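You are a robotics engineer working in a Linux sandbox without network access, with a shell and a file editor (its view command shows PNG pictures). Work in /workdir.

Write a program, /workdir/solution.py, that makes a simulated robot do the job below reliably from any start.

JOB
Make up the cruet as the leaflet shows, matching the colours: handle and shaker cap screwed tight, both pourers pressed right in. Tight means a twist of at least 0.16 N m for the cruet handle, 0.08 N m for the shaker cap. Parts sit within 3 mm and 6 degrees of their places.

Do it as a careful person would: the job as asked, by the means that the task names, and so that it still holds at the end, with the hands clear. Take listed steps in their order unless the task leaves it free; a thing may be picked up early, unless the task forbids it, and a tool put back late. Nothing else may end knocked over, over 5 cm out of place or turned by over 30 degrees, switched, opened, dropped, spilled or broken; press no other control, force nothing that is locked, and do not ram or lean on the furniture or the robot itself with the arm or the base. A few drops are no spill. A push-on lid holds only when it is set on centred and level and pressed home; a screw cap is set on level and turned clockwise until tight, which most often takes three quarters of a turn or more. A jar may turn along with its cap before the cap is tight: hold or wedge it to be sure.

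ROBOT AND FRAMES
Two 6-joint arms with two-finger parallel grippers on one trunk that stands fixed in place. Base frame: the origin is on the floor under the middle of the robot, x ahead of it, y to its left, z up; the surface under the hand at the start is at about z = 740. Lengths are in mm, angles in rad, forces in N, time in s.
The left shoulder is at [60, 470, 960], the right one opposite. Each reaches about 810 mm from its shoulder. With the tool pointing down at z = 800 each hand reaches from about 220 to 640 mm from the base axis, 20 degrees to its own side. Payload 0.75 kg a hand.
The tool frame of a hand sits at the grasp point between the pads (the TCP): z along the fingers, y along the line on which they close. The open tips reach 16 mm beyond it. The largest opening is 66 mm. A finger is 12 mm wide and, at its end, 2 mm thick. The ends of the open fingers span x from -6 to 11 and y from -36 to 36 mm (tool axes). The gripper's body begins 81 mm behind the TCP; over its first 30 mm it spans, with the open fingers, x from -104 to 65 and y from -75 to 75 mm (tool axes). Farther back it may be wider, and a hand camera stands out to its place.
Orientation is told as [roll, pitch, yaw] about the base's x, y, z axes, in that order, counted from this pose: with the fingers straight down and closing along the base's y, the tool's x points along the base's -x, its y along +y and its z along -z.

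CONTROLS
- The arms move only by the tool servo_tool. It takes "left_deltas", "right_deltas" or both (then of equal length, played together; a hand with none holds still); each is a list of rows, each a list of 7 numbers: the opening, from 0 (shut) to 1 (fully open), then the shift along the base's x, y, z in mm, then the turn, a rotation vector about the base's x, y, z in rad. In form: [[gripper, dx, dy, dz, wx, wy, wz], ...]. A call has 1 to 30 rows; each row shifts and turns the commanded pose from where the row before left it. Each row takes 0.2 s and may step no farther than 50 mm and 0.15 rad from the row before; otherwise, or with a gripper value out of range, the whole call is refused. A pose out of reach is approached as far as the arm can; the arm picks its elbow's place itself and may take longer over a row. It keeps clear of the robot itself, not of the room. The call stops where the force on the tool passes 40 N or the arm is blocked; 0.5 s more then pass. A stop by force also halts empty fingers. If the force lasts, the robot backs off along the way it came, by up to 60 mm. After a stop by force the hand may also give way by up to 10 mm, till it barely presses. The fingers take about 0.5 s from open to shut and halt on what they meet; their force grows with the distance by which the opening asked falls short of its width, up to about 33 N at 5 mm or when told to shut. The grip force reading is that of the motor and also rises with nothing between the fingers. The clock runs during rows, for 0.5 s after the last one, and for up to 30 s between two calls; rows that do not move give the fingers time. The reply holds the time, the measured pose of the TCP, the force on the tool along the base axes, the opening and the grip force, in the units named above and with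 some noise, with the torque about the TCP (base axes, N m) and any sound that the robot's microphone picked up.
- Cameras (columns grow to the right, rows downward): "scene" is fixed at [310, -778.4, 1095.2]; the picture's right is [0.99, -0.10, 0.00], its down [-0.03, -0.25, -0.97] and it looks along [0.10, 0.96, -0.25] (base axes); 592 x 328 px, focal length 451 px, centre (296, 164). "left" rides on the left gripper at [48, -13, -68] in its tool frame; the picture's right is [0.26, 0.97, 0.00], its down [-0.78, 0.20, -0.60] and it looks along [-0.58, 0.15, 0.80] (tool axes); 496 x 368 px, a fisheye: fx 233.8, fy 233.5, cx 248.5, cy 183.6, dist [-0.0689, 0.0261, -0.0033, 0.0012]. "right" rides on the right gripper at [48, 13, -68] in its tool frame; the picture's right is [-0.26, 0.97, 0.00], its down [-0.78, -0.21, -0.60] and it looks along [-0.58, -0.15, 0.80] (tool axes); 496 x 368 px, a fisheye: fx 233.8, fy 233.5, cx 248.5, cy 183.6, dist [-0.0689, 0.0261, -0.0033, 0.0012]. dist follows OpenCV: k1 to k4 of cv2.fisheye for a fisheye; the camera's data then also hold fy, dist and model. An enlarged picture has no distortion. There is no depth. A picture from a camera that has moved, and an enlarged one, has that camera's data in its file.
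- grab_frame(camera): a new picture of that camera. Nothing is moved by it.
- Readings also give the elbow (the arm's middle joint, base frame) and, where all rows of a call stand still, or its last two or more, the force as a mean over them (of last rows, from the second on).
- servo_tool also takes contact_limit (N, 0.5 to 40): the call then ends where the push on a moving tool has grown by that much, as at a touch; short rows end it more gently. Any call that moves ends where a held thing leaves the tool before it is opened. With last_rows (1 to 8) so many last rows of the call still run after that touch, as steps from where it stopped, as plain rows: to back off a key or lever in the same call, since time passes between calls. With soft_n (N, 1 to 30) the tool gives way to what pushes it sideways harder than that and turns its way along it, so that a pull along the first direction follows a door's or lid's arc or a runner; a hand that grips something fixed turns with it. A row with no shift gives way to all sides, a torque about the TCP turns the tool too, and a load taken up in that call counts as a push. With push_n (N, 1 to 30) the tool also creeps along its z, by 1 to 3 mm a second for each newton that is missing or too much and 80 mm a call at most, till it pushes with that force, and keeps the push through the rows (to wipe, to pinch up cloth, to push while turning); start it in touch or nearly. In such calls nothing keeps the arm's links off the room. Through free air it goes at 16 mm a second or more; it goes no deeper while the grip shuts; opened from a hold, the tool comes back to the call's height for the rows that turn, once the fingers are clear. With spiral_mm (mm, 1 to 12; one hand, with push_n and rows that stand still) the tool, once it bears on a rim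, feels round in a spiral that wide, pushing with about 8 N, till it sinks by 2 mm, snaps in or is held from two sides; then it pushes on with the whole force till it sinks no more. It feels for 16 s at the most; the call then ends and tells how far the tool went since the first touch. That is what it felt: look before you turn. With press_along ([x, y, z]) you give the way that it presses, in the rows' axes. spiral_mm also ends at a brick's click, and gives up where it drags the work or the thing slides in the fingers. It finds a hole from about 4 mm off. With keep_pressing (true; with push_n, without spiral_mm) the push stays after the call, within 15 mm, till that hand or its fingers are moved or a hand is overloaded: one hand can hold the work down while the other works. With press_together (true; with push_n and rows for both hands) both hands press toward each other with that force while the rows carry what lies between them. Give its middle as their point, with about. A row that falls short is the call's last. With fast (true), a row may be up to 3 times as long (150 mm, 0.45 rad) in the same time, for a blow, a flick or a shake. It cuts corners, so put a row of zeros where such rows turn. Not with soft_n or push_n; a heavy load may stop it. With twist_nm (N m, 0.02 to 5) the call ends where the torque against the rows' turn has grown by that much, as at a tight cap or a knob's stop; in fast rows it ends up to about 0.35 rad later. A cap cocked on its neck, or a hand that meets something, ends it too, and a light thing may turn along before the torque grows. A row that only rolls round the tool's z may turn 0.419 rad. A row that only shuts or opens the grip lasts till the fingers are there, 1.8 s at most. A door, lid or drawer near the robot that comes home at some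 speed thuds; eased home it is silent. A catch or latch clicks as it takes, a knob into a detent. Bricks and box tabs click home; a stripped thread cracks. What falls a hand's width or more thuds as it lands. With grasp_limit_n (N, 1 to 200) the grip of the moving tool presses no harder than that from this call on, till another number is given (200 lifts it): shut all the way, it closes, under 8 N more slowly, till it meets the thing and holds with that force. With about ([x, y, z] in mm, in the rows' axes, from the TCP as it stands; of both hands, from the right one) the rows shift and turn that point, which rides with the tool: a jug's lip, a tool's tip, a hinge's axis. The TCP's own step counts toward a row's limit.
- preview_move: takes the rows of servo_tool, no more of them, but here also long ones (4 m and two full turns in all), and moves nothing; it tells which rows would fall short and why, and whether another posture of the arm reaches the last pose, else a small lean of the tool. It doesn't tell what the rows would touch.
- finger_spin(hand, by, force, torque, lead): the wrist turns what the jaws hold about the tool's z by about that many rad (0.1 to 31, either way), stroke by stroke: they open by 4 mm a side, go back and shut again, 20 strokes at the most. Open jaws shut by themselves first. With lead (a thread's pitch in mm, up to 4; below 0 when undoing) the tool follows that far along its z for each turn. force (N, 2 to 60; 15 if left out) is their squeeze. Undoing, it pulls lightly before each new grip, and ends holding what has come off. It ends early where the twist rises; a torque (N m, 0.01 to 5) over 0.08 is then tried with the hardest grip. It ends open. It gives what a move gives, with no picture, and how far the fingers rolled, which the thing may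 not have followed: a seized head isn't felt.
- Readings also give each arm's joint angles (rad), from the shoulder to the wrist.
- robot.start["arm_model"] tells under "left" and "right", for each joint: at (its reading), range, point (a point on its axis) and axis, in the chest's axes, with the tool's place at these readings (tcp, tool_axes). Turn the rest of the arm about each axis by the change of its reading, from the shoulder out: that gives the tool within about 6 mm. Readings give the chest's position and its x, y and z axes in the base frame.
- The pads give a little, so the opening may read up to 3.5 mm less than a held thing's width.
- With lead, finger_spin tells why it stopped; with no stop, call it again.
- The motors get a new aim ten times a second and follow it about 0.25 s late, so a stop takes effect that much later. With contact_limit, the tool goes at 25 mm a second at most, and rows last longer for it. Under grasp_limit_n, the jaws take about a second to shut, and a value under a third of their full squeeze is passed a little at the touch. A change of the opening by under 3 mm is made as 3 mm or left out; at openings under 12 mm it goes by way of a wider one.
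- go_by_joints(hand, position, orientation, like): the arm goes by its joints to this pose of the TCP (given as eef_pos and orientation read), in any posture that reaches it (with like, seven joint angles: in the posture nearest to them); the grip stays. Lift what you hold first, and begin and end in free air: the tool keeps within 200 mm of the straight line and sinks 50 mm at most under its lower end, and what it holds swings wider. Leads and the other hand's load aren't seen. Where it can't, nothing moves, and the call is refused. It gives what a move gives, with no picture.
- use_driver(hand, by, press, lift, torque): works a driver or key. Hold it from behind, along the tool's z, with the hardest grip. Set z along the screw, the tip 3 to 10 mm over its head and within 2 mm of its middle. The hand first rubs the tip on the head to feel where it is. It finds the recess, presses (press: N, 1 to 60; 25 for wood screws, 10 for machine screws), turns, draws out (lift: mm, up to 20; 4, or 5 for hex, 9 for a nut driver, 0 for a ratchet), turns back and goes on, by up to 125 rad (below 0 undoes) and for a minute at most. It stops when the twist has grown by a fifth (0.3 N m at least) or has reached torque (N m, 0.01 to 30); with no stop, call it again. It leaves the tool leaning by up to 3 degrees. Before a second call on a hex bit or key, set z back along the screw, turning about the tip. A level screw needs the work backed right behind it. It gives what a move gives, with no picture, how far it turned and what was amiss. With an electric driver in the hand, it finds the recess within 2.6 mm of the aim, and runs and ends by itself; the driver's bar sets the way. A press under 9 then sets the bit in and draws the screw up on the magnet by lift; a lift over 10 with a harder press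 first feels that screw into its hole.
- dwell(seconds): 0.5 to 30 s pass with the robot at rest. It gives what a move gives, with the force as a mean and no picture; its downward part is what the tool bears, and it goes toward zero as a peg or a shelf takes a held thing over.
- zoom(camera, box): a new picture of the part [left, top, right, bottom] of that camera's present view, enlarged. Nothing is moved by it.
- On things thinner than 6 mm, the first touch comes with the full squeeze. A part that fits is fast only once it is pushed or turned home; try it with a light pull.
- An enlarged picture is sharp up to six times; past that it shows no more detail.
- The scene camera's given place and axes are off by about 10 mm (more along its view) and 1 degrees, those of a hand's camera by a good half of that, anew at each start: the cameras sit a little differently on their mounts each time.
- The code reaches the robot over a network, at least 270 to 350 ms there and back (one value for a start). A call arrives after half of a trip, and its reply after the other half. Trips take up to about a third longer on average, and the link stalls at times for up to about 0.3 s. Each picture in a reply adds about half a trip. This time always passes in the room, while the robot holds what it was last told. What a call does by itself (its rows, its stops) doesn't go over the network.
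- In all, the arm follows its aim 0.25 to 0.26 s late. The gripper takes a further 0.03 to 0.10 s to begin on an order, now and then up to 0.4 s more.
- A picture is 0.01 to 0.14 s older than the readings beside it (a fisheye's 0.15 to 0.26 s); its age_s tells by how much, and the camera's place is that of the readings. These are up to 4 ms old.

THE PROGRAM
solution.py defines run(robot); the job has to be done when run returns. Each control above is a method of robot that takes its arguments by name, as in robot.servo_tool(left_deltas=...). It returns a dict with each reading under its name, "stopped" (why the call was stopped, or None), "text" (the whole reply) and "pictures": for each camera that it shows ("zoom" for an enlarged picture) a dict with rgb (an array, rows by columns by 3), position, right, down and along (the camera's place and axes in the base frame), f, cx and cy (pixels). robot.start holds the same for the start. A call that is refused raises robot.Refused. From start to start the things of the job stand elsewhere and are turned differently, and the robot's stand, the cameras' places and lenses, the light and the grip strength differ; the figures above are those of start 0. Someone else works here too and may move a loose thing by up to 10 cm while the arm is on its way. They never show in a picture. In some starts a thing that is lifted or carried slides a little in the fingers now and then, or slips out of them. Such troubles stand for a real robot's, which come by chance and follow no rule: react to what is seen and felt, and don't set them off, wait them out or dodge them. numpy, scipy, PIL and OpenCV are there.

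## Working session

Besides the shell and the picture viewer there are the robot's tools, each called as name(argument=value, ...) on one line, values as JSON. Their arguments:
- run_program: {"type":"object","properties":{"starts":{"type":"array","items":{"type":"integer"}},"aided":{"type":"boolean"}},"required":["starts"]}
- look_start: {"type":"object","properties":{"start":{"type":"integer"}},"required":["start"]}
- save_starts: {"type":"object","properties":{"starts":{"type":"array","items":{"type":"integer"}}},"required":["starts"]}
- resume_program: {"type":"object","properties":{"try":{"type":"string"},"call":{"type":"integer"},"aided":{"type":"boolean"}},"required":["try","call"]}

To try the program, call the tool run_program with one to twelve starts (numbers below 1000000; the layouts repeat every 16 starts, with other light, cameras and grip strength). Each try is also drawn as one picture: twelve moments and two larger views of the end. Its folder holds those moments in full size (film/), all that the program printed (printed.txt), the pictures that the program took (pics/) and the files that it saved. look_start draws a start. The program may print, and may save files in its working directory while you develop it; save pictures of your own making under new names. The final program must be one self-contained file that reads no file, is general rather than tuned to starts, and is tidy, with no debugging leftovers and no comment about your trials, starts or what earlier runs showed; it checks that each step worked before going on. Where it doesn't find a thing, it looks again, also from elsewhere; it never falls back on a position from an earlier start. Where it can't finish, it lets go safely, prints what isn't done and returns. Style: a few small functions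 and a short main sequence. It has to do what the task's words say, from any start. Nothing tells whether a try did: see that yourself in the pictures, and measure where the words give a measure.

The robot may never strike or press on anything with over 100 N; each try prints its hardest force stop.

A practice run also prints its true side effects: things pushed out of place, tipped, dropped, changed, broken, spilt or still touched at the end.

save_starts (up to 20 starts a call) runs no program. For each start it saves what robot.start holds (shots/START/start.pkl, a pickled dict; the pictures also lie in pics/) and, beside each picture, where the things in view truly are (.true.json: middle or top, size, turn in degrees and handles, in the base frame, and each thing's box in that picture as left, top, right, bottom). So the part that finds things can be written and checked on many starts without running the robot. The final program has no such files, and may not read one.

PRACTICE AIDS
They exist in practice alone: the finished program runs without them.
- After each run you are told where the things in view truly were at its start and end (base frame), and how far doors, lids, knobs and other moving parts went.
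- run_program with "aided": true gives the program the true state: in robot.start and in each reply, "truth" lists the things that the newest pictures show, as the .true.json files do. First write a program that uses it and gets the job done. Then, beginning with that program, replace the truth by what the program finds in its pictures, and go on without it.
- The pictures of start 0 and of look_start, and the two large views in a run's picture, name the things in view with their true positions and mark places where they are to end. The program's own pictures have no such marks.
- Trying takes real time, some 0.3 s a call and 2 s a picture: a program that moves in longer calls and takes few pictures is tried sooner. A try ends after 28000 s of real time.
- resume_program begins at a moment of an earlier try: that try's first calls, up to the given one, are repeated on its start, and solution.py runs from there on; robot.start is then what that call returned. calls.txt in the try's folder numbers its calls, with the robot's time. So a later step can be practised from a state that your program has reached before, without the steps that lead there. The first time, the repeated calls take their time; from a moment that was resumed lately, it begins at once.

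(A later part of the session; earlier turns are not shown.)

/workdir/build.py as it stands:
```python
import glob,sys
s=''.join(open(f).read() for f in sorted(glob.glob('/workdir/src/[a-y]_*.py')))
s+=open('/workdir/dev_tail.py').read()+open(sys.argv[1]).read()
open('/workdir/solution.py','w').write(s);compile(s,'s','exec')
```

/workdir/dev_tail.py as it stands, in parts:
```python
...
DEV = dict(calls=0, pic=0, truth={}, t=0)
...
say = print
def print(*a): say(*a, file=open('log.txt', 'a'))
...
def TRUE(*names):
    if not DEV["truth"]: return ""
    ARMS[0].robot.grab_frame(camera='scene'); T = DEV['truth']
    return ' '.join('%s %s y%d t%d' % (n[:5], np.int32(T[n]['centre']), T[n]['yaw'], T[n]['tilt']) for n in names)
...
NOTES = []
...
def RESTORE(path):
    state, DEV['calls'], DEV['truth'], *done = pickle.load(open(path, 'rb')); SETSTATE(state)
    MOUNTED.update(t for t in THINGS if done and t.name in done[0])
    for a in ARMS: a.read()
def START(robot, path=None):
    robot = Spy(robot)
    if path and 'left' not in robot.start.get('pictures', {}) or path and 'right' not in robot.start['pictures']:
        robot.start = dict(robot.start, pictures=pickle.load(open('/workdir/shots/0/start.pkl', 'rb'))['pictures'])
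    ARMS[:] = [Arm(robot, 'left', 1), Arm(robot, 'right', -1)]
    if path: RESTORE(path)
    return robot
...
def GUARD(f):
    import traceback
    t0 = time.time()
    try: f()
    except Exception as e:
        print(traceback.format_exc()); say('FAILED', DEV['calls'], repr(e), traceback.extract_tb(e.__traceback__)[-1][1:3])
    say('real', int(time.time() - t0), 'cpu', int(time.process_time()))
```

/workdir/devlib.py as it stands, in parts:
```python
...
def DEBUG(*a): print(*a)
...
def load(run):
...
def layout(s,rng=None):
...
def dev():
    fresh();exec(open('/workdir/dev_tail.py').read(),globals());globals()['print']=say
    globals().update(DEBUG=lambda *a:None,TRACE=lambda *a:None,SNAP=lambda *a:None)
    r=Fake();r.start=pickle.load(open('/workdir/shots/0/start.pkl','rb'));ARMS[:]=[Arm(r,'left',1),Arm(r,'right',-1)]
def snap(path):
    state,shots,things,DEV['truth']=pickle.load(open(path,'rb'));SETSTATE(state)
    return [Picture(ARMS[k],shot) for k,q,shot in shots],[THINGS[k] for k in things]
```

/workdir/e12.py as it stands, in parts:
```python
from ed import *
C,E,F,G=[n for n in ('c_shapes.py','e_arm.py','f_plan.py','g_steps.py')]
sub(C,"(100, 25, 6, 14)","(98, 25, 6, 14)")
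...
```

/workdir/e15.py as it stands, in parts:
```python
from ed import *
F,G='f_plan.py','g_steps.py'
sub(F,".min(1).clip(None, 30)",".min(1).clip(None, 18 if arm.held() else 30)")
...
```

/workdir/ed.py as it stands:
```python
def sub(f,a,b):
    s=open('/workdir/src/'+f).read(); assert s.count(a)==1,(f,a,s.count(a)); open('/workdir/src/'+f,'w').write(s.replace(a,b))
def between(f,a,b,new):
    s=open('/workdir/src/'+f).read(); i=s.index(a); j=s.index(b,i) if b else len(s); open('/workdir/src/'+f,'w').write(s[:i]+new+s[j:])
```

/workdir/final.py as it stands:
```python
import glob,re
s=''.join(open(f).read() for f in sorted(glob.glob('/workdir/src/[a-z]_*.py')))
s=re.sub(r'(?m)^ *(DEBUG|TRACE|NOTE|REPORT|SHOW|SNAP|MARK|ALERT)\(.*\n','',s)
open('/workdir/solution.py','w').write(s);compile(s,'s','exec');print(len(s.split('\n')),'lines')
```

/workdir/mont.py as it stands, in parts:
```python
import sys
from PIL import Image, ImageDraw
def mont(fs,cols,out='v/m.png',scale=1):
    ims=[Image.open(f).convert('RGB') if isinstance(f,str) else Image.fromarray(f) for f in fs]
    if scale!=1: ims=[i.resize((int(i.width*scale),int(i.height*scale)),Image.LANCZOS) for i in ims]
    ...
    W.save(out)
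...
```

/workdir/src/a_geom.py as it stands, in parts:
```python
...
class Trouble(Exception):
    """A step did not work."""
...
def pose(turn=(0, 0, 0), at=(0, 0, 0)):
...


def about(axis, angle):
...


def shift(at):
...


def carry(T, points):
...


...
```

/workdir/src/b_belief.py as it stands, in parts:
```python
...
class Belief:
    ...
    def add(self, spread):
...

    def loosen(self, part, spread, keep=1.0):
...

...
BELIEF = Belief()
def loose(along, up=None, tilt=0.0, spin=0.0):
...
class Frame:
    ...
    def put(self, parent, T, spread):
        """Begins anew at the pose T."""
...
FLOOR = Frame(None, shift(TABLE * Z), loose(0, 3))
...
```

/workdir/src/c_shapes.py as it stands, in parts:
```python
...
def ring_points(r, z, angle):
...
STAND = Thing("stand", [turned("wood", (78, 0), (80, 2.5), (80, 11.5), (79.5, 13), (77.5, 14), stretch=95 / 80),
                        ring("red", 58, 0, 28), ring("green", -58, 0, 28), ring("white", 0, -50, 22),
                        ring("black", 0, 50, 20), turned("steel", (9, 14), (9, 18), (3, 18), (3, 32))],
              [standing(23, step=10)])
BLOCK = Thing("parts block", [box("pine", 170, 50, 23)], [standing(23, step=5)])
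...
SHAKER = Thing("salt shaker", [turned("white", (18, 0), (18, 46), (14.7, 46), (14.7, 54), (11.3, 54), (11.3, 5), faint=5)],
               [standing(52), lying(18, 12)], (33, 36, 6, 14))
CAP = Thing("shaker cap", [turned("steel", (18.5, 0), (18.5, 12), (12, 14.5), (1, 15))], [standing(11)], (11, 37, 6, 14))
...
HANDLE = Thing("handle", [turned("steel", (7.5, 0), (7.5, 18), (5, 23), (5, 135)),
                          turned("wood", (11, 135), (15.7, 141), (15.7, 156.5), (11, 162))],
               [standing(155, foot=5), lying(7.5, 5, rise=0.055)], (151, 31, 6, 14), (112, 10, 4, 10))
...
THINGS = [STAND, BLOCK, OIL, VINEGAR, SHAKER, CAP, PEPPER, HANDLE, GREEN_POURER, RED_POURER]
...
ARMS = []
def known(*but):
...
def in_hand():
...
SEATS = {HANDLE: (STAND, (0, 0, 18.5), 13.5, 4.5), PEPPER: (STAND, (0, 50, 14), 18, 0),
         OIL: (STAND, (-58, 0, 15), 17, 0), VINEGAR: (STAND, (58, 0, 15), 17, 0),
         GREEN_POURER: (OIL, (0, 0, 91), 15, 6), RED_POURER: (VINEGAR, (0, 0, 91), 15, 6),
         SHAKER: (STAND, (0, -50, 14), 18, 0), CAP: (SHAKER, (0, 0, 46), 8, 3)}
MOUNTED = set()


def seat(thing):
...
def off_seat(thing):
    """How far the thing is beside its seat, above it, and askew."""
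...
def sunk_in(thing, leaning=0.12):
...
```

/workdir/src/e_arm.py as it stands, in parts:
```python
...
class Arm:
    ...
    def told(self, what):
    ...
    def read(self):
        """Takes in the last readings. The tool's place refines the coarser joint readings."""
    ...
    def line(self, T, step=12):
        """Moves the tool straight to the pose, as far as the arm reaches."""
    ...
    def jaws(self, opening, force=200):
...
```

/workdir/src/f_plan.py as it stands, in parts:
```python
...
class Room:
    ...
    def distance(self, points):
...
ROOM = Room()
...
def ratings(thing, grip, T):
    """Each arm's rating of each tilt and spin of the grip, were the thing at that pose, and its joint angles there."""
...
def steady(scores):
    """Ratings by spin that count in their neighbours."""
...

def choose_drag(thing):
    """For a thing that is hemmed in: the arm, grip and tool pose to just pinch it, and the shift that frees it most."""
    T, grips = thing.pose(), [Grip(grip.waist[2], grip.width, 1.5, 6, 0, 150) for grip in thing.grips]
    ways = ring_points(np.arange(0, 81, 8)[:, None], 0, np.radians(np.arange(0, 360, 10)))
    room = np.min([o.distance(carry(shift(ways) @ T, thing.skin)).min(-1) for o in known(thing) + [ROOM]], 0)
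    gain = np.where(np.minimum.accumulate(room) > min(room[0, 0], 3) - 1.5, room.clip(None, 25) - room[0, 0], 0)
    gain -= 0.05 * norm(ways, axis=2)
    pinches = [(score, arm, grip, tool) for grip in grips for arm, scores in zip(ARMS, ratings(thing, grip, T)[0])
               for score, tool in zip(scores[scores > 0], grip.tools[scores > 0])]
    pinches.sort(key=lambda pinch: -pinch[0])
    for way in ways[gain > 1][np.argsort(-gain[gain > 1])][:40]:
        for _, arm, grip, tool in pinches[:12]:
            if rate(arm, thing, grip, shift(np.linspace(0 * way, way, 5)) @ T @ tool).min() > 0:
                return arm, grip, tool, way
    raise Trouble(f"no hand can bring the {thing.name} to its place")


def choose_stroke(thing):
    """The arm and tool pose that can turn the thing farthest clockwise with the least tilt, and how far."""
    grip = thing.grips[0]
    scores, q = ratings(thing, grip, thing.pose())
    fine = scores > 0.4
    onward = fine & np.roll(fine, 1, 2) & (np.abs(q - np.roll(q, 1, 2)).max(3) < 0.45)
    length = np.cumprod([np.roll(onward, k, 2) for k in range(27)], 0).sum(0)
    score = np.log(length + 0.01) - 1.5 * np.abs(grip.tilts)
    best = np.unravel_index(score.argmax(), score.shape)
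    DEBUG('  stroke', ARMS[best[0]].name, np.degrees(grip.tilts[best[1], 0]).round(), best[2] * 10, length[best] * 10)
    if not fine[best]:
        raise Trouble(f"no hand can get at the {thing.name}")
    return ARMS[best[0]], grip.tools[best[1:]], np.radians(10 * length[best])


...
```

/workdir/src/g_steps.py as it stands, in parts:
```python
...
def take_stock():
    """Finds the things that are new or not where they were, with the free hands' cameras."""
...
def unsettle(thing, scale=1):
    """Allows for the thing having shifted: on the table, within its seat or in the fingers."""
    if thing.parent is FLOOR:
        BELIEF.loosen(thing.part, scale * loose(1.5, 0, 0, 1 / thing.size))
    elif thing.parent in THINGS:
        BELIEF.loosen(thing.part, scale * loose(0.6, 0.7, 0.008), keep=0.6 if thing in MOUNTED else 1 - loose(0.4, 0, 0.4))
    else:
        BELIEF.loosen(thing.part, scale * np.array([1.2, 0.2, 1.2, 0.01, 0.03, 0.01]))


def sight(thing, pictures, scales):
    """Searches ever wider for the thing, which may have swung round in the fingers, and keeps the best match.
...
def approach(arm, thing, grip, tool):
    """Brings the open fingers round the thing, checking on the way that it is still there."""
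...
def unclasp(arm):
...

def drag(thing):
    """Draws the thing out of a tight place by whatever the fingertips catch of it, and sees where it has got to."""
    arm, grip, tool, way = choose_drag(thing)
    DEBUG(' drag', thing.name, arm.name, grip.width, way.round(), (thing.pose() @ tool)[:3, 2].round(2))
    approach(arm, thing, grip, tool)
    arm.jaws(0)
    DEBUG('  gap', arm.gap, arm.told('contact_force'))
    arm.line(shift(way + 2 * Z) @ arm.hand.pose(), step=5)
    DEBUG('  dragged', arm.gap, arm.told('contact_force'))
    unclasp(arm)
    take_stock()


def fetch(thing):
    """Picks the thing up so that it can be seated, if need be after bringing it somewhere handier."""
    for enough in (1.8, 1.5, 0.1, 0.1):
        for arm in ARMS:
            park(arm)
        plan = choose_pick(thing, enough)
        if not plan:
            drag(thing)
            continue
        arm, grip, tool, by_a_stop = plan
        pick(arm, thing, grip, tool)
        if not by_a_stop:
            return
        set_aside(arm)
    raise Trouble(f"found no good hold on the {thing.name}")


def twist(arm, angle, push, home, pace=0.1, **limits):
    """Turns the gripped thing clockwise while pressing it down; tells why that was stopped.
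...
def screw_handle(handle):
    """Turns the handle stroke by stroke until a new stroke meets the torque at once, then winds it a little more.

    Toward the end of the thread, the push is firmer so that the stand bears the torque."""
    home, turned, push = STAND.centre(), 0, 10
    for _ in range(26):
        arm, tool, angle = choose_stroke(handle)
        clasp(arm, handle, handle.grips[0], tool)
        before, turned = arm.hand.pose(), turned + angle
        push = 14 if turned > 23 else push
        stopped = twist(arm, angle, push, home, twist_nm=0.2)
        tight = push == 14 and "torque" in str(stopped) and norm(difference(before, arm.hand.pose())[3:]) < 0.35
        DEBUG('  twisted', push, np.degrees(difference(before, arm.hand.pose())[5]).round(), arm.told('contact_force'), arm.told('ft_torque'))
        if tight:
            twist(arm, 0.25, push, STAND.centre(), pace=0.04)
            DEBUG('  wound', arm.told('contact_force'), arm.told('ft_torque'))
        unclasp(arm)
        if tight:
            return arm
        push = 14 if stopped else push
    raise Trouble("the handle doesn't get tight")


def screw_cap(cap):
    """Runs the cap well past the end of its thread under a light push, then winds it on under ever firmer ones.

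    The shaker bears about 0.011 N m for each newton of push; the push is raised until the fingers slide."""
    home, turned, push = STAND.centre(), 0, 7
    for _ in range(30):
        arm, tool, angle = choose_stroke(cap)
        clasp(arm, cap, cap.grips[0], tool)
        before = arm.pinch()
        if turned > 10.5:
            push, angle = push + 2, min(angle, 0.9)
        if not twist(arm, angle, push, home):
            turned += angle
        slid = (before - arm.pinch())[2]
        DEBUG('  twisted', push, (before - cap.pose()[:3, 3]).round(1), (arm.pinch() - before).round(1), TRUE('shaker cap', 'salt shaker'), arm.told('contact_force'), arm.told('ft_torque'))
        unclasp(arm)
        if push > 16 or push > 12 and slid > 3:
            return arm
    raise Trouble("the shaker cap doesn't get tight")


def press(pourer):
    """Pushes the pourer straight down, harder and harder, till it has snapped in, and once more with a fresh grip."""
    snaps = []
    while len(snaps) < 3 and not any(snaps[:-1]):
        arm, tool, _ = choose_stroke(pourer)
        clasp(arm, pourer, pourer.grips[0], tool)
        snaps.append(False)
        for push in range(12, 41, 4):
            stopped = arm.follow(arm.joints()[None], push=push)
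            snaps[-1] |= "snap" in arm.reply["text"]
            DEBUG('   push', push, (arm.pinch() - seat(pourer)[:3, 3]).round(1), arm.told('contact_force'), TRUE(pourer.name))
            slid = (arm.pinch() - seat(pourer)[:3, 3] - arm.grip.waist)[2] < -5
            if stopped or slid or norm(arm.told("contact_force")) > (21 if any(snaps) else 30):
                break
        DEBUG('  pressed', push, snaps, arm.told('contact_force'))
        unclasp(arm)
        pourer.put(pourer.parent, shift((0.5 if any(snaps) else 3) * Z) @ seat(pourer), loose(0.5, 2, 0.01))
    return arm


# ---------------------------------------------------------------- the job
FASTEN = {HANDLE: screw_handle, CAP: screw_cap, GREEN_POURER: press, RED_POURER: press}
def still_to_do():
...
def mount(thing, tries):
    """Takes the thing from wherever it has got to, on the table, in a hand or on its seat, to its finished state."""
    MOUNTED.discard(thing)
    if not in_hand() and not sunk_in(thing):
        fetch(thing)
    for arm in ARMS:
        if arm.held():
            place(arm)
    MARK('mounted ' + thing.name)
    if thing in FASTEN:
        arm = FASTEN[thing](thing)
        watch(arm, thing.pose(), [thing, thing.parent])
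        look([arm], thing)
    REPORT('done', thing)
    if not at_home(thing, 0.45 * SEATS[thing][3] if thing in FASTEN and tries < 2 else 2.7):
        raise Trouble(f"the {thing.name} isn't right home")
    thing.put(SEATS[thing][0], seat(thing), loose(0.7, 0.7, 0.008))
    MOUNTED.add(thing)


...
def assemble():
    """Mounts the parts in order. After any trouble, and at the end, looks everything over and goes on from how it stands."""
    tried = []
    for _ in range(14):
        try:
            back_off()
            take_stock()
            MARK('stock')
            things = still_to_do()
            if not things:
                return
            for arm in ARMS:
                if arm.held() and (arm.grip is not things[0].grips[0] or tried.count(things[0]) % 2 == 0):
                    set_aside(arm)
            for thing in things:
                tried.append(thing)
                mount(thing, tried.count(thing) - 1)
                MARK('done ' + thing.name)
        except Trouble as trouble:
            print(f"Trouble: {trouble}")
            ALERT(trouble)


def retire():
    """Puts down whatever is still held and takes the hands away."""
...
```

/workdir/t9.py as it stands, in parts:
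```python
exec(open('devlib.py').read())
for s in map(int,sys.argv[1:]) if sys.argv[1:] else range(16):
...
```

```bash
cd /workdir; cat > t41.py <<'E'
exec(open('devlib.py').read())
T=layout(1);DEBUG=lambda *a:None
ROOM.rear=650;BLOCK.parent=None
for x in map(int,sys.argv[1:]):
  for y in (-70,30,130,210):
    for t in SEATS: t.parent=None
    STAND.put(FLOOR,shift([x,y,740])@about(Z,np.radians(-92)),loose(0));out=[]
    for t in SEATS:
        sc=steady(ratings(t,t.grips[0],seat(t))[0]).max()
        t.put(SEATS[t][0],seat(t),loose(0));o='%s %.1f'%(t.name[:3],sc)
        if t in FASTEN:
            try: o+='/%d'%np.degrees(choose_stroke(t)[2])
            except Trouble: o+='/FAIL'
        out.append(o)
    print(x,y,' | '.join(out),flush=True)
E
(python3 t41.py 270 290 310 330 > v/a.txt & python3 t41.py 480 500 520 550 > v/b.txt; wait); cat v/a.txt v/b.txt; python3 - <<'E'
import pickle,glob,re,numpy as np
# who was moved by the other person?
for run in sorted(glob.glob('/workdir/runs/0[34]*')):
    last={};out=[]
    for f in sorted(glob.glob(run+'/snap*.pkl'),key=lambda f:int(re.findall(r'\d+',f)[-1])):
        k=int(re.findall(r'\d+',f)[-1])
        try: T=pickle.load(open(f,'rb'))[3]
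        except Exception: continue
        for n,d in T.items():
            p=np.r_[d['centre'],d['yaw']]
            if n in last and np.linalg.norm(p[:2]-last[n][:2])>25 and abs(p[2]-last[n][2])<1.5 and n in('cruet stand','cruet parts block'): out.append((k,n,last[n].round(),p.round()))
            last[n]=p
    if out: print(run[14:],*out)
E
```

```text
270 -70 han 1.0/270 | pep 1.0 | oil 1.0 | vin 1.0 | gre 1.0/160 | red 1.0/160 | sal -0.0 | sha 0.4/FAIL
270 30 han 1.0/270 | pep 1.0 | oil 1.0 | vin 1.0 | gre 1.0/160 | red 1.0/160 | sal -0.0 | sha 0.4/FAIL
270 130 han 1.0/270 | pep 1.0 | oil 1.0 | vin 1.0 | gre 1.0/160 | red 1.0/160 | sal -0.0 | sha 0.4/FAIL
270 210 han 1.0/270 | pep 1.0 | oil 1.0 | vin 1.0 | gre 1.0/140 | red 1.0/160 | sal -0.0 | sha 0.4/FAIL
290 -70 han 1.0/270 | pep 1.0 | oil 1.0 | vin 1.0 | gre 1.0/160 | red 1.0/160 | sal -0.0 | sha 0.9/40
290 30 han 1.0/270 | pep 1.0 | oil 1.0 | vin 1.0 | gre 1.0/160 | red 1.0/160 | sal -0.0 | sha 0.9/40
290 130 han 1.0/270 | pep 1.0 | oil 1.0 | vin 1.0 | gre 1.0/160 | red 1.0/160 | sal -0.0 | sha 0.9/40
290 210 han 1.0/270 | pep 1.0 | oil 1.0 | vin 1.0 | gre 1.0/140 | red 1.0/160 | sal -0.0 | sha 0.9/40
310 -70 han 1.0/270 | pep 1.0 | oil 1.0 | vin 1.0 | gre 1.0/140 | red 1.0/160 | sal 0.3 | sha 1.0/80
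310 30 han 1.0/270 | pep 1.0 | oil 1.0 | vin 1.0 | gre 1.0/160 | red 1.0/160 | sal 0.3 | sha 1.0/80
310 130 han 1.0/270 | pep 1.0 | oil 1.0 | vin 1.0 | gre 1.0/160 | red 1.0/140 | sal 0.3 | sha 1.0/80
310 210 han 1.0/270 | pep 1.0 | oil 1.0 | vin 1.0 | gre 1.0/140 | red 1.0/160 | sal 0.3 | sha 1.0/59
330 -70 han 1.0/270 | pep 1.0 | oil 1.0 | vin 1.0 | gre 1.0/119 | red 1.0/160 | sal 0.8 | sha 1.0/80
330 30 han 1.0/270 | pep 1.0 | oil 1.0 | vin 1.0 | gre 1.0/160 | red 1.0/160 | sal 0.8 | sha 1.0/80
330 130 han 1.0/270 | pep 1.0 | oil 1.0 | vin 1.0 | gre 1.0/160 | red 1.0/140 | sal 0.8 | sha 1.0/80
330 210 han 1.0/270 | pep 1.0 | oil 1.0 | vin 1.0 | gre 1.0/160 | red 1.0/160 | sal 0.8 | sha 1.0/59
480 -70 han 1.0/130 | pep 0.8 | oil 1.0 | vin 1.0 | gre 1.0/100 | red 1.0/119 | sal 1.0 | sha 1.0/80
480 30 han 1.0/100 | pep 0.6 | oil 1.0 | vin 1.0 | gre 1.0/80 | red 1.0/100 | sal 1.0 | sha 1.0/80
480 130 han 1.0/270 | pep 0.8 | oil 1.0 | vin 1.0 | gre 1.0/140 | red 1.0/50 | sal 1.0 | sha 1.0/80
480 210 han 1.0/270 | pep 0.9 | oil 1.0 | vin 1.0 | gre 1.0/160 | red 1.0/80 | sal 1.0 | sha 1.0/70
500 -70 han 1.0/110 | pep 0.6 | oil 1.0 | vin 1.0 | gre 1.0/90 | red 1.0/80 | sal 1.0 | sha 1.0/80
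500 30 han 1.0/110 | pep 0.5 | oil 1.0 | vin 1.0 | gre 1.0/80 | red 1.0/90 | sal 1.0 | sha 1.0/70
500 130 han 1.0/170 | pep 0.7 | oil 1.0 | vin 1.0 | gre 1.0/119 | red 1.0/50 | sal 1.0 | sha 1.0/80
500 210 han 1.0/270 | pep 0.8 | oil 1.0 | vin 1.0 | gre 1.0/140 | red 1.0/80 | sal 1.0 | sha 1.0/80
520 -70 han 1.0/100 | pep 0.6 | oil 1.0 | vin 1.0 | gre 1.0/80 | red 1.0/80 | sal 1.0 | sha 1.0/80
520 30 han 1.0/80 | pep 0.3 | oil 1.0 | vin 1.0 | gre 1.0/80 | red 1.0/100 | sal 1.0 | sha 1.0/70
520 130 han 1.0/150 | pep 0.6 | oil 1.0 | vin 1.0 | gre 1.0/80 | red 1.0/50 | sal 1.0 | sha 1.0/80
520 210 han 1.0/270 | pep 0.7 | oil 1.0 | vin 1.0 | gre 1.0/140 | red 1.0/80 | sal 1.0 | sha 1.0/80
550 -70 han 1.0/100 | pep 0.4 | oil 1.0 | vin 1.0 | gre 1.0/59 | red 1.0/80 | sal 1.0 | sha 1.0/70
550 30 han 1.0/80 | pep 0.0 | oil 1.0 | vin 1.0 | gre 1.0/80 | red 1.0/80 | sal 1.0 | sha 1.0/59
550 130 han 1.0/119 | pep 0.4 | oil 1.0 | vin 0.9 | gre 1.0/80 | red 1.0/40 | sal 1.0 | sha 1.0/80
550 210 han 1.0/190 | pep 0.6 | oil 1.0 | vin 1.0 | gre 1.0/80 | red 1.0/29 | sal 1.0 | sha 1.0/80
030_start38 (50, 'cruet stand', array([448.,  75., 756., -90.]), array([393.,  35., 756., -87.]))
030_start42 (357, 'cruet stand', array([439.,  41., 756., -80.]), array([444.,   9., 756., -88.]))
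030_start47 (49, 'cruet stand', array([442.,  29., 756., -83.]), array([411., -32., 756., -83.]))
032_start50 (88, 'cruet stand', array([373.,  19., 756., -99.]), array([327., -50., 756., -98.]))
046_start113 (53, 'cruet stand', array([351.,  85., 756., -97.]), array([ 284.,  125.,  756., -100.]))
046_start126 (59, 'cruet parts block', array([543., 128., 751., -83.]), array([485., 224., 751., -67.]))
```

View /workdir/v/m.png

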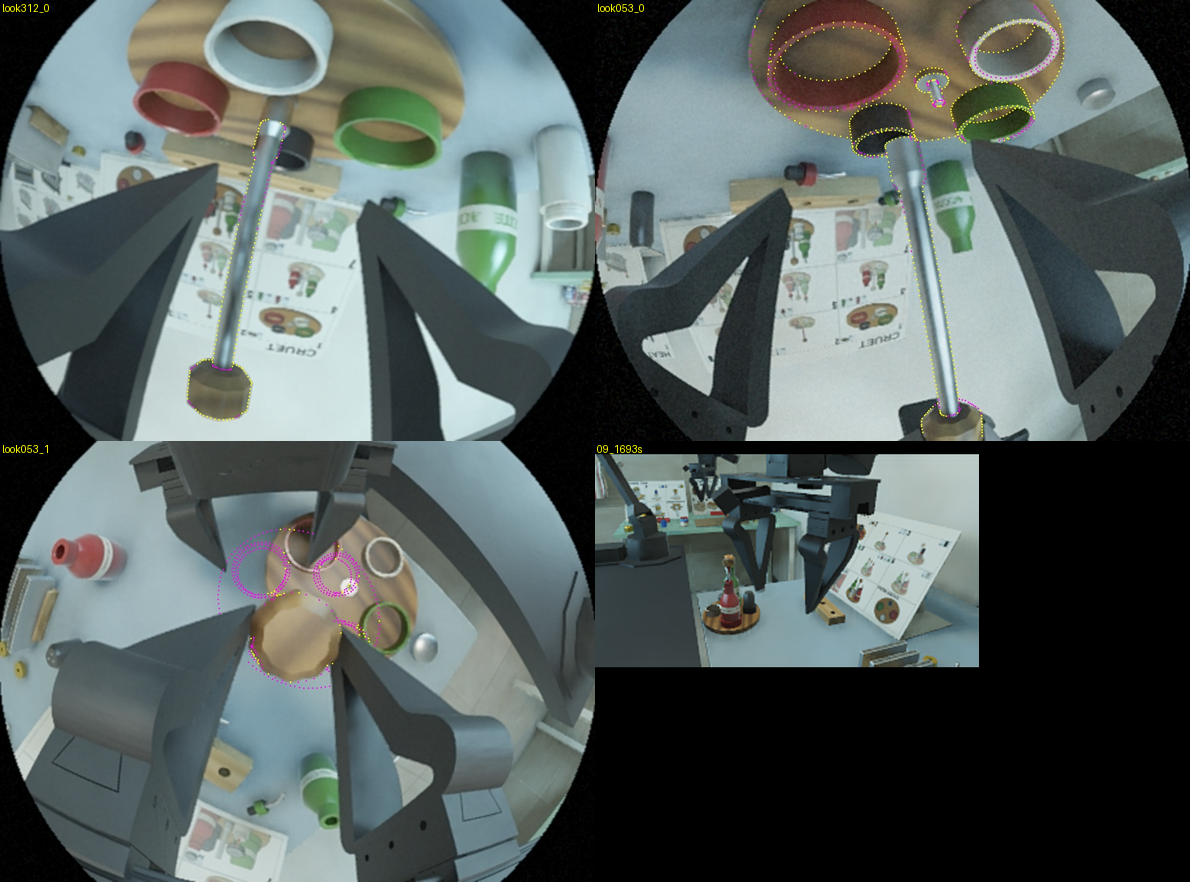

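```bash
cd /workdir; cat > e16.py <<'E'
from ed import *
C,F,G='c_shapes.py','f_plan.py','g_steps.py'
sub(C,"MOUNTED = set()\n","MOUNTED, CAPTIVE = set(), set()  # parts that are finished, and those that their thread or fit already holds\n")
sub(G,'''    elif thing.parent in THINGS:
        BELIEF.loosen(thing.part, scale * loose(0.6''','''    elif thing.parent in THINGS:
        scale = loose(1, min(scale, 3), 1) if thing in CAPTIVE else scale
        BELIEF.loosen(thing.part, scale * loose(0.6''')
sub(G,'''        stopped = twist(arm, angle, push, home, twist_nm=0.2)
''','''        stopped = twist(arm, angle, push, home, twist_nm=0.2)
        CAPTIVE.add(handle)
''')
sub(G,'''            turned += angle
        slid''','''            turned += angle
            CAPTIVE.add(cap)
        slid''')
sub(G,'''loose(0.5, 2, 0.01))
    return arm''','''loose(0.5, 2, 0.01))
        if any(snaps):
            CAPTIVE.add(pourer)
    return arm''')
sub(G,'''    if not in_hand() and not sunk_in(thing):
        fetch(thing)''','''    if not in_hand() and not sunk_in(thing):
        CAPTIVE.discard(thing)
        fetch(thing)''')
between(G,"def drag(","def fetch(",'''def drag(thing, arm, grip, tool, way):
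    """Draws the thing along the table with some of its weight taken off, and sees where it has got to."""
    DEBUG(' drag', thing.name, arm.name, grip.width, way.round(), (thing.pose() @ tool)[:3, 2].round(2))
    approach(arm, thing, grip, tool)
    arm.jaws(0)
    DEBUG('  gap', arm.gap, arm.told('contact_force'))
    lift = (7 if thing in MOUNTED else 2) * Z
    for move in (lift, way, -lift):
        arm.line(shift(move) @ arm.hand.pose(), step=5)
        DEBUG('  dragged', arm.gap, arm.told('contact_force'), TRUE('cruet stand'))
    unclasp(arm)
    take_stock()


''')
sub(G,"            drag(thing)\n","            drag(*(choose_shift(thing) if HANDLE in MOUNTED and access(thing) <= 0 else choose_drag(thing)))\n")
sub(F,'''    """For a thing that is hemmed in: the arm, grip and tool pose to just pinch it, and the shift that frees it most."""''','''    """For a thing that is hemmed in: the arm, grip and tool pose to just pinch it, and the shift that frees it most."""''')
sub(F,"                return arm, grip, tool, way\n","                return thing, arm, grip, tool, way\n")
sub(F,"def choose_stroke(",'''def access(thing):
    """How well a hand gets at the thing's seat."""
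    return steady(ratings(thing, thing.grips[0], seat(thing))[0]).max()


def choose_shift(thing):
    """For a seat that no hand gets at: how to take the stand by its handle, and the small shift that helps most."""
    grip, home, plans = HANDLE.grips[0], STAND.local, []
    here, others = ratings(HANDLE, grip, HANDLE.pose())[0], [o for o in known(STAND) if o.parent is FLOOR] + [ROOM]
    for way in ring_points(np.repeat([25, 45], 12), 0, np.arange(24) * np.pi / 6):
        STAND.local = shift(way) @ home
        room = min(o.distance(carry(STAND.pose(), STAND.skin)).min() for o in others)
        holds = steady(np.minimum(here, ratings(HANDLE, grip, HANDLE.pose())[0])) * np.cos(grip.tilts).clip(0)
        best = np.unravel_index(holds.argmax(), holds.shape)
        plans.append((min(access(thing), holds[best], room / 10), HANDLE, ARMS[best[0]], grip, grip.tools[best[1:]], way))
    STAND.local = home
    score, *plan = max(plans, key=lambda plan: plan[0])
    if score <= 0:
        raise Trouble(f"no hand gets at the {thing.name}'s place")
    return plan


def choose_stroke(''')
E
python3 e16.py; grep "MARK" runs/046_start113/log.txt | head -30; cat m2.py; sed -i 's/MOUNTED.update(t for t in THINGS if done and t.name in done\[0\])/MOUNTED.update(t for t in THINGS if done and t.name in done[0]); CAPTIVE.update(t for t in MOUNTED if t in FASTEN)/' dev_tail.py
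```

```text
MARK stock call 32 t 72.0
MARK down handle call 70 t 158.9
MARK mounted handle call 75 t 165.3
MARK done handle call 238 t 535.7
MARK down pepper pot call 281 t 622.4
MARK mounted pepper pot call 286 t 628.9
MARK done pepper pot call 286 t 628.9
MARK down oil bottle call 324 t 694.7
MARK mounted oil bottle call 329 t 701.7
MARK done oil bottle call 329 t 701.7
MARK down vinegar bottle call 371 t 774.9
MARK mounted vinegar bottle call 376 t 781.2
MARK done vinegar bottle call 376 t 781.2
MARK down green pourer call 418 t 856.6
MARK mounted green pourer call 423 t 863.3
MARK done green pourer call 472 t 932.6
MARK down red pourer call 513 t 1013.6
MARK mounted red pourer call 518 t 1021.1
MARK done red pourer call 568 t 1104.5
MARK trouble call 570 t 1114.4
MARK stock call 600 t 1202.8
MARK trouble call 600 t 1202.8
MARK stock call 630 t 1292.9
MARK trouble call 630 t 1292.9
MARK stock call 660 t 1385.2
MARK trouble call 660 t 1385.2
MARK stock call 690 t 1479.2
MARK trouble call 690 t 1479.2
MARK stock call 720 t 1573.0
MARK trouble call 720 t 1573.0
def main():
    mount(RED_POURER, 0)
def run(robot):
    START(robot, '/workdir/runs/039_start86/mark544.pkl')
    GUARD(main)
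```

```bash
cd /workdir; sed -i 's/access(thing) <= 0 else/access(thing) < 0.2 else/' src/g_steps.py; cat > m2.py <<'E'
def main():
    mount(SHAKER, 0)
    mount(CAP, 0)
    retire()
    say('left:', [t.name for t in still_to_do()], 'calls', DEV['calls'])
def run(robot):
    START(robot, '/workdir/runs/046_start113/mark568.pkl')
    GUARD(main)
E
python3 build.py m2.py; cat > t42.py <<'E'
exec(open('devlib.py').read())
dev()
for rep in range(3):
    pics,things=snap('runs/046_start112/snap312.pkl');CAPTIVE.add(HANDLE)
    for t in (STAND,HANDLE): say(sight(t,pics,(1,3,8)),end=' ')
    say(NOTES,np.round(off_seat(HANDLE),3));NOTES.clear()
E
python3 t42.py
```

```text
True True ['stand 0.64', 'stand*3 0.63', 'stand*8 0.64', 'handle 0.54', 'handle*3 0.55', 'handle*8 0.53'] [1.573 0.175 0.011]
True True ['stand 0.64', 'stand*3 0.63', 'stand*8 0.64', 'handle 0.52', 'handle*3 0.52', 'handle*8 0.51'] [1.861 0.337 0.012]
True True ['stand 0.64', 'stand*3 0.63', 'stand*8 0.64', 'handle 0.53', 'handle*3 0.54', 'handle*8 0.53'] [1.62  0.249 0.011]
```

resume_program(try="046_start113", call=568, aided=true)

```text
start 113: the program ran to its end; ended at 1889 s after 448 calls; force stops 0; side effects: none; picture: runs/047_start113/film.png
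truly, at the start (base frame, mm): cruet stand middle [351.0, 85.0, 756.0], turned -97.0 degrees; oil bottle middle [481.0, 235.0, 793.0], turned 90.0 degrees; vinegar bottle middle [412.0, -128.0, 793.0], turned -18.0 degrees; salt shaker middle [402.0, 271.0, 767.0], turned -80.0 degrees; pepper pot middle [539.0, -120.0, 769.0], turned 74.0 degrees; cruet handle middle [543.0, 75.0, 826.0], turned 90.0 degrees; green pourer middle [565.0, 216.0, 751.0], turned -118.0 degrees; red pourer middle [485.0, 76.0, 751.0], turned 164.0 degrees; shaker cap middle [277.0, 248.0, 747.0], turned 85.0 degrees; burner bar middle [533.0, -208.0, 775.0], turned -90.0 degrees; cruet parts block middle [543.0, 75.0, 751.0], turned -90.0 degrees; burner bar middle [533.0, -242.0, 775.0], turned -90.0 degrees; slotted block middle [533.0, -242.0, 751.0], turned -90.0 degrees; burner bar middle [533.0, -276.0, 775.0], turned -90.0 degrees; thumb nut middle [648.0, -225.0, 747.0], turned 90.0 degrees; cruet leaflet middle [725.0, 83.0, 873.0], turned -86.0 degrees
truly, at the end (base frame, mm): cruet stand middle [322.0, 128.0, 756.0], turned -102.0 degrees; oil bottle middle [334.0, 185.0, 807.0], turned 79.0 degrees; vinegar bottle middle [310.0, 72.0, 807.0], turned 73.0 degrees; salt shaker middle [273.0, 138.0, 781.0], turned -178.0 degrees; pepper pot middle [370.0, 118.0, 783.0], turned -167.0 degrees; cruet handle middle [322.0, 128.0, 839.0], turned -109.0 degrees; green pourer middle [334.0, 185.0, 876.0], turned 40.0 degrees; red pourer middle [310.0, 72.0, 876.0], turned -159.0 degrees; shaker cap middle [273.0, 138.0, 808.0], turned 13.0 degrees; burner bar middle [533.0, -276.0, 775.0], turned -90.0 degrees; burner bar middle [533.0, -242.0, 775.0], turned -90.0 degrees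; burner frame middle [555.0, -450.0, 794.0], turned -90.0 degrees; burner bar middle [533.0, -208.0, 775.0], turned -90.0 degrees; slotted block middle [533.0, -242.0, 751.0], turned -90.0 degrees
left: [] calls 1016
real 1096 cpu 125
```

```bash
cd /workdir; grep -A8 " drag " runs/047_start113/log.txt | grep -v route | cut -c1-170; python3 t25.py 046 047 2>/dev/null | cut -c1-150; grep "# done\|# stock red\|off seat" runs/046_start124/log.txt | cut -c1-120; grep -h "off seat" runs/046*/log.txt | awk '{n=NF; if ($(n-1)>1.3 || $n>3.5 || $(n-2)>4) print}'; python3 t36.py 046; grep -h "in hand" runs/046*/log.txt | tr -d '[]' | awk '{if ($5>4||$5<-4) print}'
```

```text
 drag handle left 31 [45. -0.  0.] [-0. -0. -1.]
  look 573 stand 0.71 handle 0.50 handle*3 0.54 handle*8 0.54
  look 575 stand 0.73 handle 0.72
  # at handle err [ 0.  -0.3  0.4] tilt 0.5 0 true 280 127 839 yaw -109
  gap 30.4 [-0.6  0.5  4.4]
  dragged 30.4 [ 0.7 -1.1 -9.9] cruet [280 129 756] y-102 t0
  dragged 30.4 [-6.9  7.5 -6.7] cruet [318 130 757] y-102 t1
  dragged 30.4 [-0.9 -2.2  6.8] cruet [323 127 756] y-101 t0
046_start113 handle rel 1526 base 2 z 839.0 117/4 268/2 272/-1 271/-2 270/0 271/0 58/-1
046_start115 er cap rel 539 base 290 z 808.0 79/-1 79/1 78/1 77/1 79/1 78/1 55/22 5/75 3/46 7/42 -1/52 0/49
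046_start115 handle rel 1440 base -6 z 839.0 125/-2 270/0 270/0 272/-2 269/0 234/-1
046_start116 er cap rel 539 base 344 z 808.0 83/-3 77/3 79/0 81/-1 80/0 79/0 47/32 6/73 8/41 0/50 -1/50 1/48 -1/51
046_start116 handle rel 1441 base -2 z 839.0 122/-2 119/0 109/-1 129/0 127/1 119/1 125/3 131/0 140/0 138/0 140/-1 38/-1 4/-2
046_start117 er cap rel 538 base 388 z 808.0 37/3 79/1 77/2 82/-3 80/1 79/0 80/1 13/67 1/79 3/48 7/44 0/44 0/51 0/50
046_start117 handle rel 1454 base 6 z 839.0 167/-2 273/-1 269/0 270/0 269/0 207/9
046_start118 er cap rel 538 base 367 z 808.0 28/1 80/0 74/5 79/1 77/3 79/0 80/1 28/51 4/76 9/41 1/50 0/49 0/51 -1/38
046_start118 handle rel 1441 base 0 z 839.0 91/0 269/0 190/0 271/0 271/0 270/0 79/1
046_start119 er cap rel 539 base 344 z 808.0 81/-3 103/-2 101/-2 101/-1 78/0 61/39 0/100 3/46 10/39 0/39 0/50 1/39
046_start119 handle rel 1440 base -5 z 839.0 110/0 269/-2 271/-2 267/1 270/-1 253/-1
046_start120 er cap rel 537 base 269 z 808.0 55/4 59/0 59/1 65/6 70/-2 68/2 68/2 68/1 16/53 1/69 8/43 0/50 0/40
046_start120 handle rel 1453 base -6 z 839.0 93/-2 101/-2 114/-2 109/4 97/2 112/0 101/1 108/0 98/0 101/0 102/-1 102/-1 112/-1 18/2 10/1
046_start122 er cap rel 540 base 344 z 808.0 78/1 79/1 78/1 74/5 80/0 79/0 55/25 4/75 13/36 0/51 0/50 0/48 0/51
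046_start122 handle rel 1441 base -9 z 839.0 53/0 116/-4 124/-1 119/0 140/0 123/-1 119/0 121/0 130/0 133/1 131/0 129/-1 3/-3
046_start124 er cap rel 540 base 256 z 808.0 80/1 79/2 79/0 78/1 84/-2 76/1 46/36 8/72 1/49 9/41 0/55
046_start124 handle rel 1440 base -4 z 839.0 127/-3 137/0 150/0 148/1 137/-1 151/0 149/0 159/0 171/0 103/0 8/-1
046_start126 er cap rel 538 base 328 z 808.0 38/1 77/1 81/1 78/2 75/2 76/6 78/1 22/57 2/78 4/46 7/43 0/51 0/39
046_start126 handle rel 1438 base -4 z 839.0 142/-2 271/-1 270/0 269/0 271/-1 216/0
046_start127 er cap rel 538 base 222 z 808.0 59/0 78/1 78/1 76/4 79/-1 75/4 75/5 5/73 8/44 4/47 1/44
046_start127 handle rel 1439 base -3 z 839.0 80/1 130/1 127/0 135/-3 122/0 129/0 130/0 131/1 142/0 140/0 151/0 18/-1 4/-2
  # stock red pou err [ 0.5 -1.8  0.1] tilt 89.2 90 true 401 -129 751 yaw -144
  # done handle err [-0.  -0.3  0.3] tilt 0.1 0 true 364 -6 839 yaw 130
  off seat handle 0.3 -0.2 0.1
  # done pepper  err [-1.4 -0.6  0.3] tilt 0.2 0 true 362 46 783 yaw 87
  off seat pepper pot 0.7 0.3 0.3
  # done oil bot err [-1.1  1.5  0.9] tilt 0.3 0 true 307 -10 807 yaw 22
  off seat oil bottle 0.3 0.0 0.4
  # done vinegar err [-1.4 -0.4  1. ] tilt 0.3 0 true 424 -1 807 yaw 118
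  off seat vinegar bottle 1.1 -0.1 0.2
  # done green p err [-1.8  1.   0.7] tilt 0.2 0 true 307 -9 876 yaw 49
  off seat green pourer 0.5 -0.7 0.2
  # done red pou err [-0.  -0.3  0.5] tilt 0.3 0 true 422 -1 876 yaw -86
  off seat red pourer 0.1 -0.8 0.0
  # done salt sh err [-1.7 -0.1  0.3] tilt 0.4 0 true 370 -55 781 yaw -66
  off seat salt shaker 0.2 0.2 0.5
  # done shaker  err [-0.2 -1.3  0.6] tilt 0.6 0 true 368 -56 808 yaw 105
  off seat shaker cap 0.1 0.3 0.2
  # stock red pou err [ 0.5 -1.5 -0.2] tilt 0.3 0 true 422 -2 876 yaw -86
  off seat handle 23.0 3.1 7.3
046_start115 436 green pourer [ 2.1 -0.3 -4.7]
046_start116 364 pepper pot [ 1.8 -0.2 -3.9]
046_start116 522 green pourer [ 3.1 -0.3 -4.9]
046_start116 647 red pourer [ 1.8 -0.1 -4.5]
046_start117 66 handle [ 2.4  0.4 -5.6]
046_start117 86 handle [ 2.3  0.1 -5.9]
046_start117 111 handle [ 2.6  0.1 -5.7]
046_start117 304 pepper pot [ 0.2 -0.7 -3.6]
046_start117 353 oil bottle [ 0.5  0.3 -3.5]
046_start117 544 red pourer [ 2.5 -0.6 -2.9]
046_start118 67 handle [ 1.2 -0.  -4.2]
046_start118 93 handle [ 1.4  0.2 -3.8]
046_start118 111 handle [ 1.1  0.2 -3.5]
046_start118 170 handle [ 1.7 -0.  -3.4]
046_start118 219 handle [ 2.  -0.  -2.9]
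046_start118 556 green pourer [ 1.8 -0.4 -3.4]
046_start119 370 vinegar bottle [ 1.1 -0.4 -3.5]
046_start119 657 salt shaker [ 7.6  0.3 10. ]
046_start120 830 shaker cap [ 1.2  0.1 -3.3]
046_start122 72 handle [ 1.2  0.1 -3.5]
046_start122 582 red pourer [ 2.9  0.2 -2.9]
046_start122 602 red pourer [ 2.5  0.1 -2.5]
046_start122 613 red pourer [ 2.8  0.2 -2.7]
046_start124 330 pepper pot [ 0.9 -0.2 -3.8]
046_start124 387 oil bottle [ 1.   0.1 -3.8]
046_start126 592 red pourer [ 1.   0.3 -4.4]
046_start127 648 red pourer [ 1.1 -0.1 -3.9]
046_start127 660 red pourer [ 0.9 -0.2 -3.5]
106
  in hand  0.  -0.1  5.5
  in hand -1.6  0.5 -5.3
```

```bash
cd /workdir; for s in 119 120; do grep -v route runs/046_start$s/log.txt | grep -B7 -A22 "^Trouble" | grep -v "still\|# stock \(parts\|oil\|vine\|pepp\|hand\|green\|red\)" | cut -c1-160; done; python3 mont.py 2 0.6 runs/046_start119/look670_0.jpg runs/046_start120/look713_*.jpg
```

```text
MARK mounted salt shaker call 662 t 1282.4
  # done salt sh err [ 0.1 -0.6  0.1] tilt 0.2 0 true 329 34 781 yaw 26
  off seat salt shaker 1.1 0.2 0.2
MARK done salt shaker call 662 t 1282.4
 fetch shaker cap 3.04
 pick shaker cap left 37 tilt 15.0
  look 670 shaker 0.06 shaker*3 0.07 shaker*8 0.02
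Trouble: the shaker cap isn't where it was
MARK trouble call 670 t 1311.3
find shaker cap [0.3, 0.41, 0.76]
  # stock salt sh err [-0.3 -0.2  0.3] tilt 0.1 0 true 329 34 781 yaw 26
  # stock shaker  err [-1.5  0.2  0.7] tilt 0.1 0 true 228 243 747 yaw 90
  look 707 stand 0.60 stand*3 0.60 vinegar 0.76 redpou 0.81
  # done red pou err [-1.7  0.3  0.5] tilt 0.6 1 true 440 -56 876 yaw -22
  off seat red pourer 0.4 0.5 0.1
MARK done red pourer call 707 t 1196.4
 fetch salt shaker 2.9
 pick salt shaker right 36 tilt -25.0
  look 713 saltsh 0.04 saltsh*3 0.05 saltsh*8 0.06
Trouble: the salt shaker isn't where it was
MARK trouble call 713 t 1218.5
find salt shaker [0.07, 0.71]
  # stock salt sh err [-0.7  1.5 -0.3] tilt 0.1 0 true 325 -28 767 yaw -111
  # stock shaker  err [0.8 2.2 0.1] tilt 0.4 0 true 343 164 747 yaw 170
```

View /workdir/v/m.png

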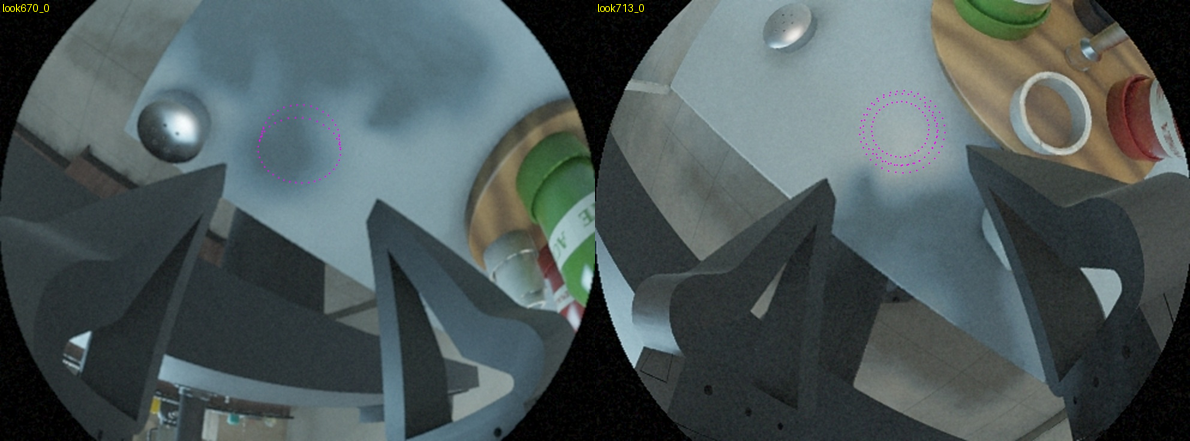

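```bash
cd /workdir; cat > e17.py <<'E'
from ed import *
G='g_steps.py'
sub(G,'''    tried = []
    for _ in range(14):
        try:''','''    tried, troubles = [], []
    while len(troubles) < 14 and not (len(troubles) > 3 and len(set(troubles[-4:])) == 1):
        try:''')
sub(G,'''            print(f"Trouble: {trouble}")
''','''            print(f"Trouble: {trouble}")
            troubles.append(str(trouble))
''')
E
cp -r src src_old8; python3 final.py; cat > lint.py <<'E'
import ast,builtins,re,symtable
s=open('/workdir/solution.py').read();t=ast.parse(s)
for i,l in enumerate(s.split('\n'),1):
    if len(l)>124: print('long',i,len(l),l.strip()[:60])
top=symtable.symtable(s,'s','exec');G={x.get_name() for x in top.get_symbols() if x.is_assigned() or x.is_imported() or x.is_namespace()}
def walk(tb):
    for x in tb.get_symbols():
        if x.is_global() and x.get_name() not in G and not hasattr(builtins,x.get_name()): print('undefined',x.get_name(),tb.get_name())
    for c in tb.get_children(): walk(c)
walk(top)
for n in G:
    if len(re.findall(r'\b%s\b'%n,s))<2: print('unused global',n)
for f in ast.walk(t):
    if isinstance(f,ast.FunctionDef):
        st={n.id for n in ast.walk(f) if isinstance(n,ast.Name) and isinstance(n.ctx,ast.Store)}|{a.arg for a in f.args.args}
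        ld={n.id for n in ast.walk(f) if isinstance(n,ast.Name) and isinstance(n.ctx,ast.Load)}
        for n in st-ld-{'_','self'}: print('unused',n,'in',f.name)
        if len(re.findall(r'\b%s\b'%f.name,s))<2: print('unused def',f.name)
        if f.end_lineno-f.lineno>32: print('big',f.name,f.end_lineno-f.lineno)
for m in set(re.findall(r'self\.(\w+)',s)):
    if len(re.findall(r'\.%s\b'%m,s))<2: print('unused attr',m)
E
python3 lint.py; grep -n "#" solution.py
```

```text
1599 lines
long 205 126 SPINS = about(Z, np.radians(np.arange(0, 360, 10)))  # grasp
long 222 127 """A turned piece of one colour. Its profile of (radius, hei
long 1172 125 grid = np.array(list(itertools.product(np.radians(np.arange(
long 1563 125 """Mounts the parts in order. After any trouble, and at the 
unused askew in at_home
unused score in set_aside
big place 36
unused eye in outline
big fit 36
unused attr align
unused attr bias
unused attr edges
31:# ---------------------------------------------------------------- poses (4x4, alone or in stacks)
66:# ---------------------------------------------------------------- the arm's geometry
97:# ---------------------------------------------------------------- what is known, and how well
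203:# ---------------------------------------------------------------- shapes
205:SPINS = about(Z, np.radians(np.arange(0, 360, 10)))  # grasps differ by their tilt from a thing's axis and their spin about it
430:# where each part belongs: on what, where on it, how far it sinks in, and how much of that takes a turn or a push
435:MOUNTED, CAPTIVE = set(), set()  # parts that are finished, and those that their thread or fit already holds
458:# ---------------------------------------------------------------- pictures
460:# log(red / green), log(blue / green) and log(brightness) against the table's: mean, then spread
665:# ---------------------------------------------------------------- finding things
761:# ---------------------------------------------------------------- the arms
764:FRICTION = np.array([5, 12, 7, 2, 2, 3]) / 1000  # how far each joint trails its aim, in rad
767:STIFFNESS = np.array([43, 265, 227, 10.4, 37, 10.4]) * 1000  # N mm per rad
910:# ---------------------------------------------------------------- planning
1185:# ---------------------------------------------------------------- looking
1187:# the left hand's views over the table (x, y, z, heading, tilt); the right hand's are their mirror images
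1295:# ---------------------------------------------------------------- handling
1523:# ---------------------------------------------------------------- the job
```

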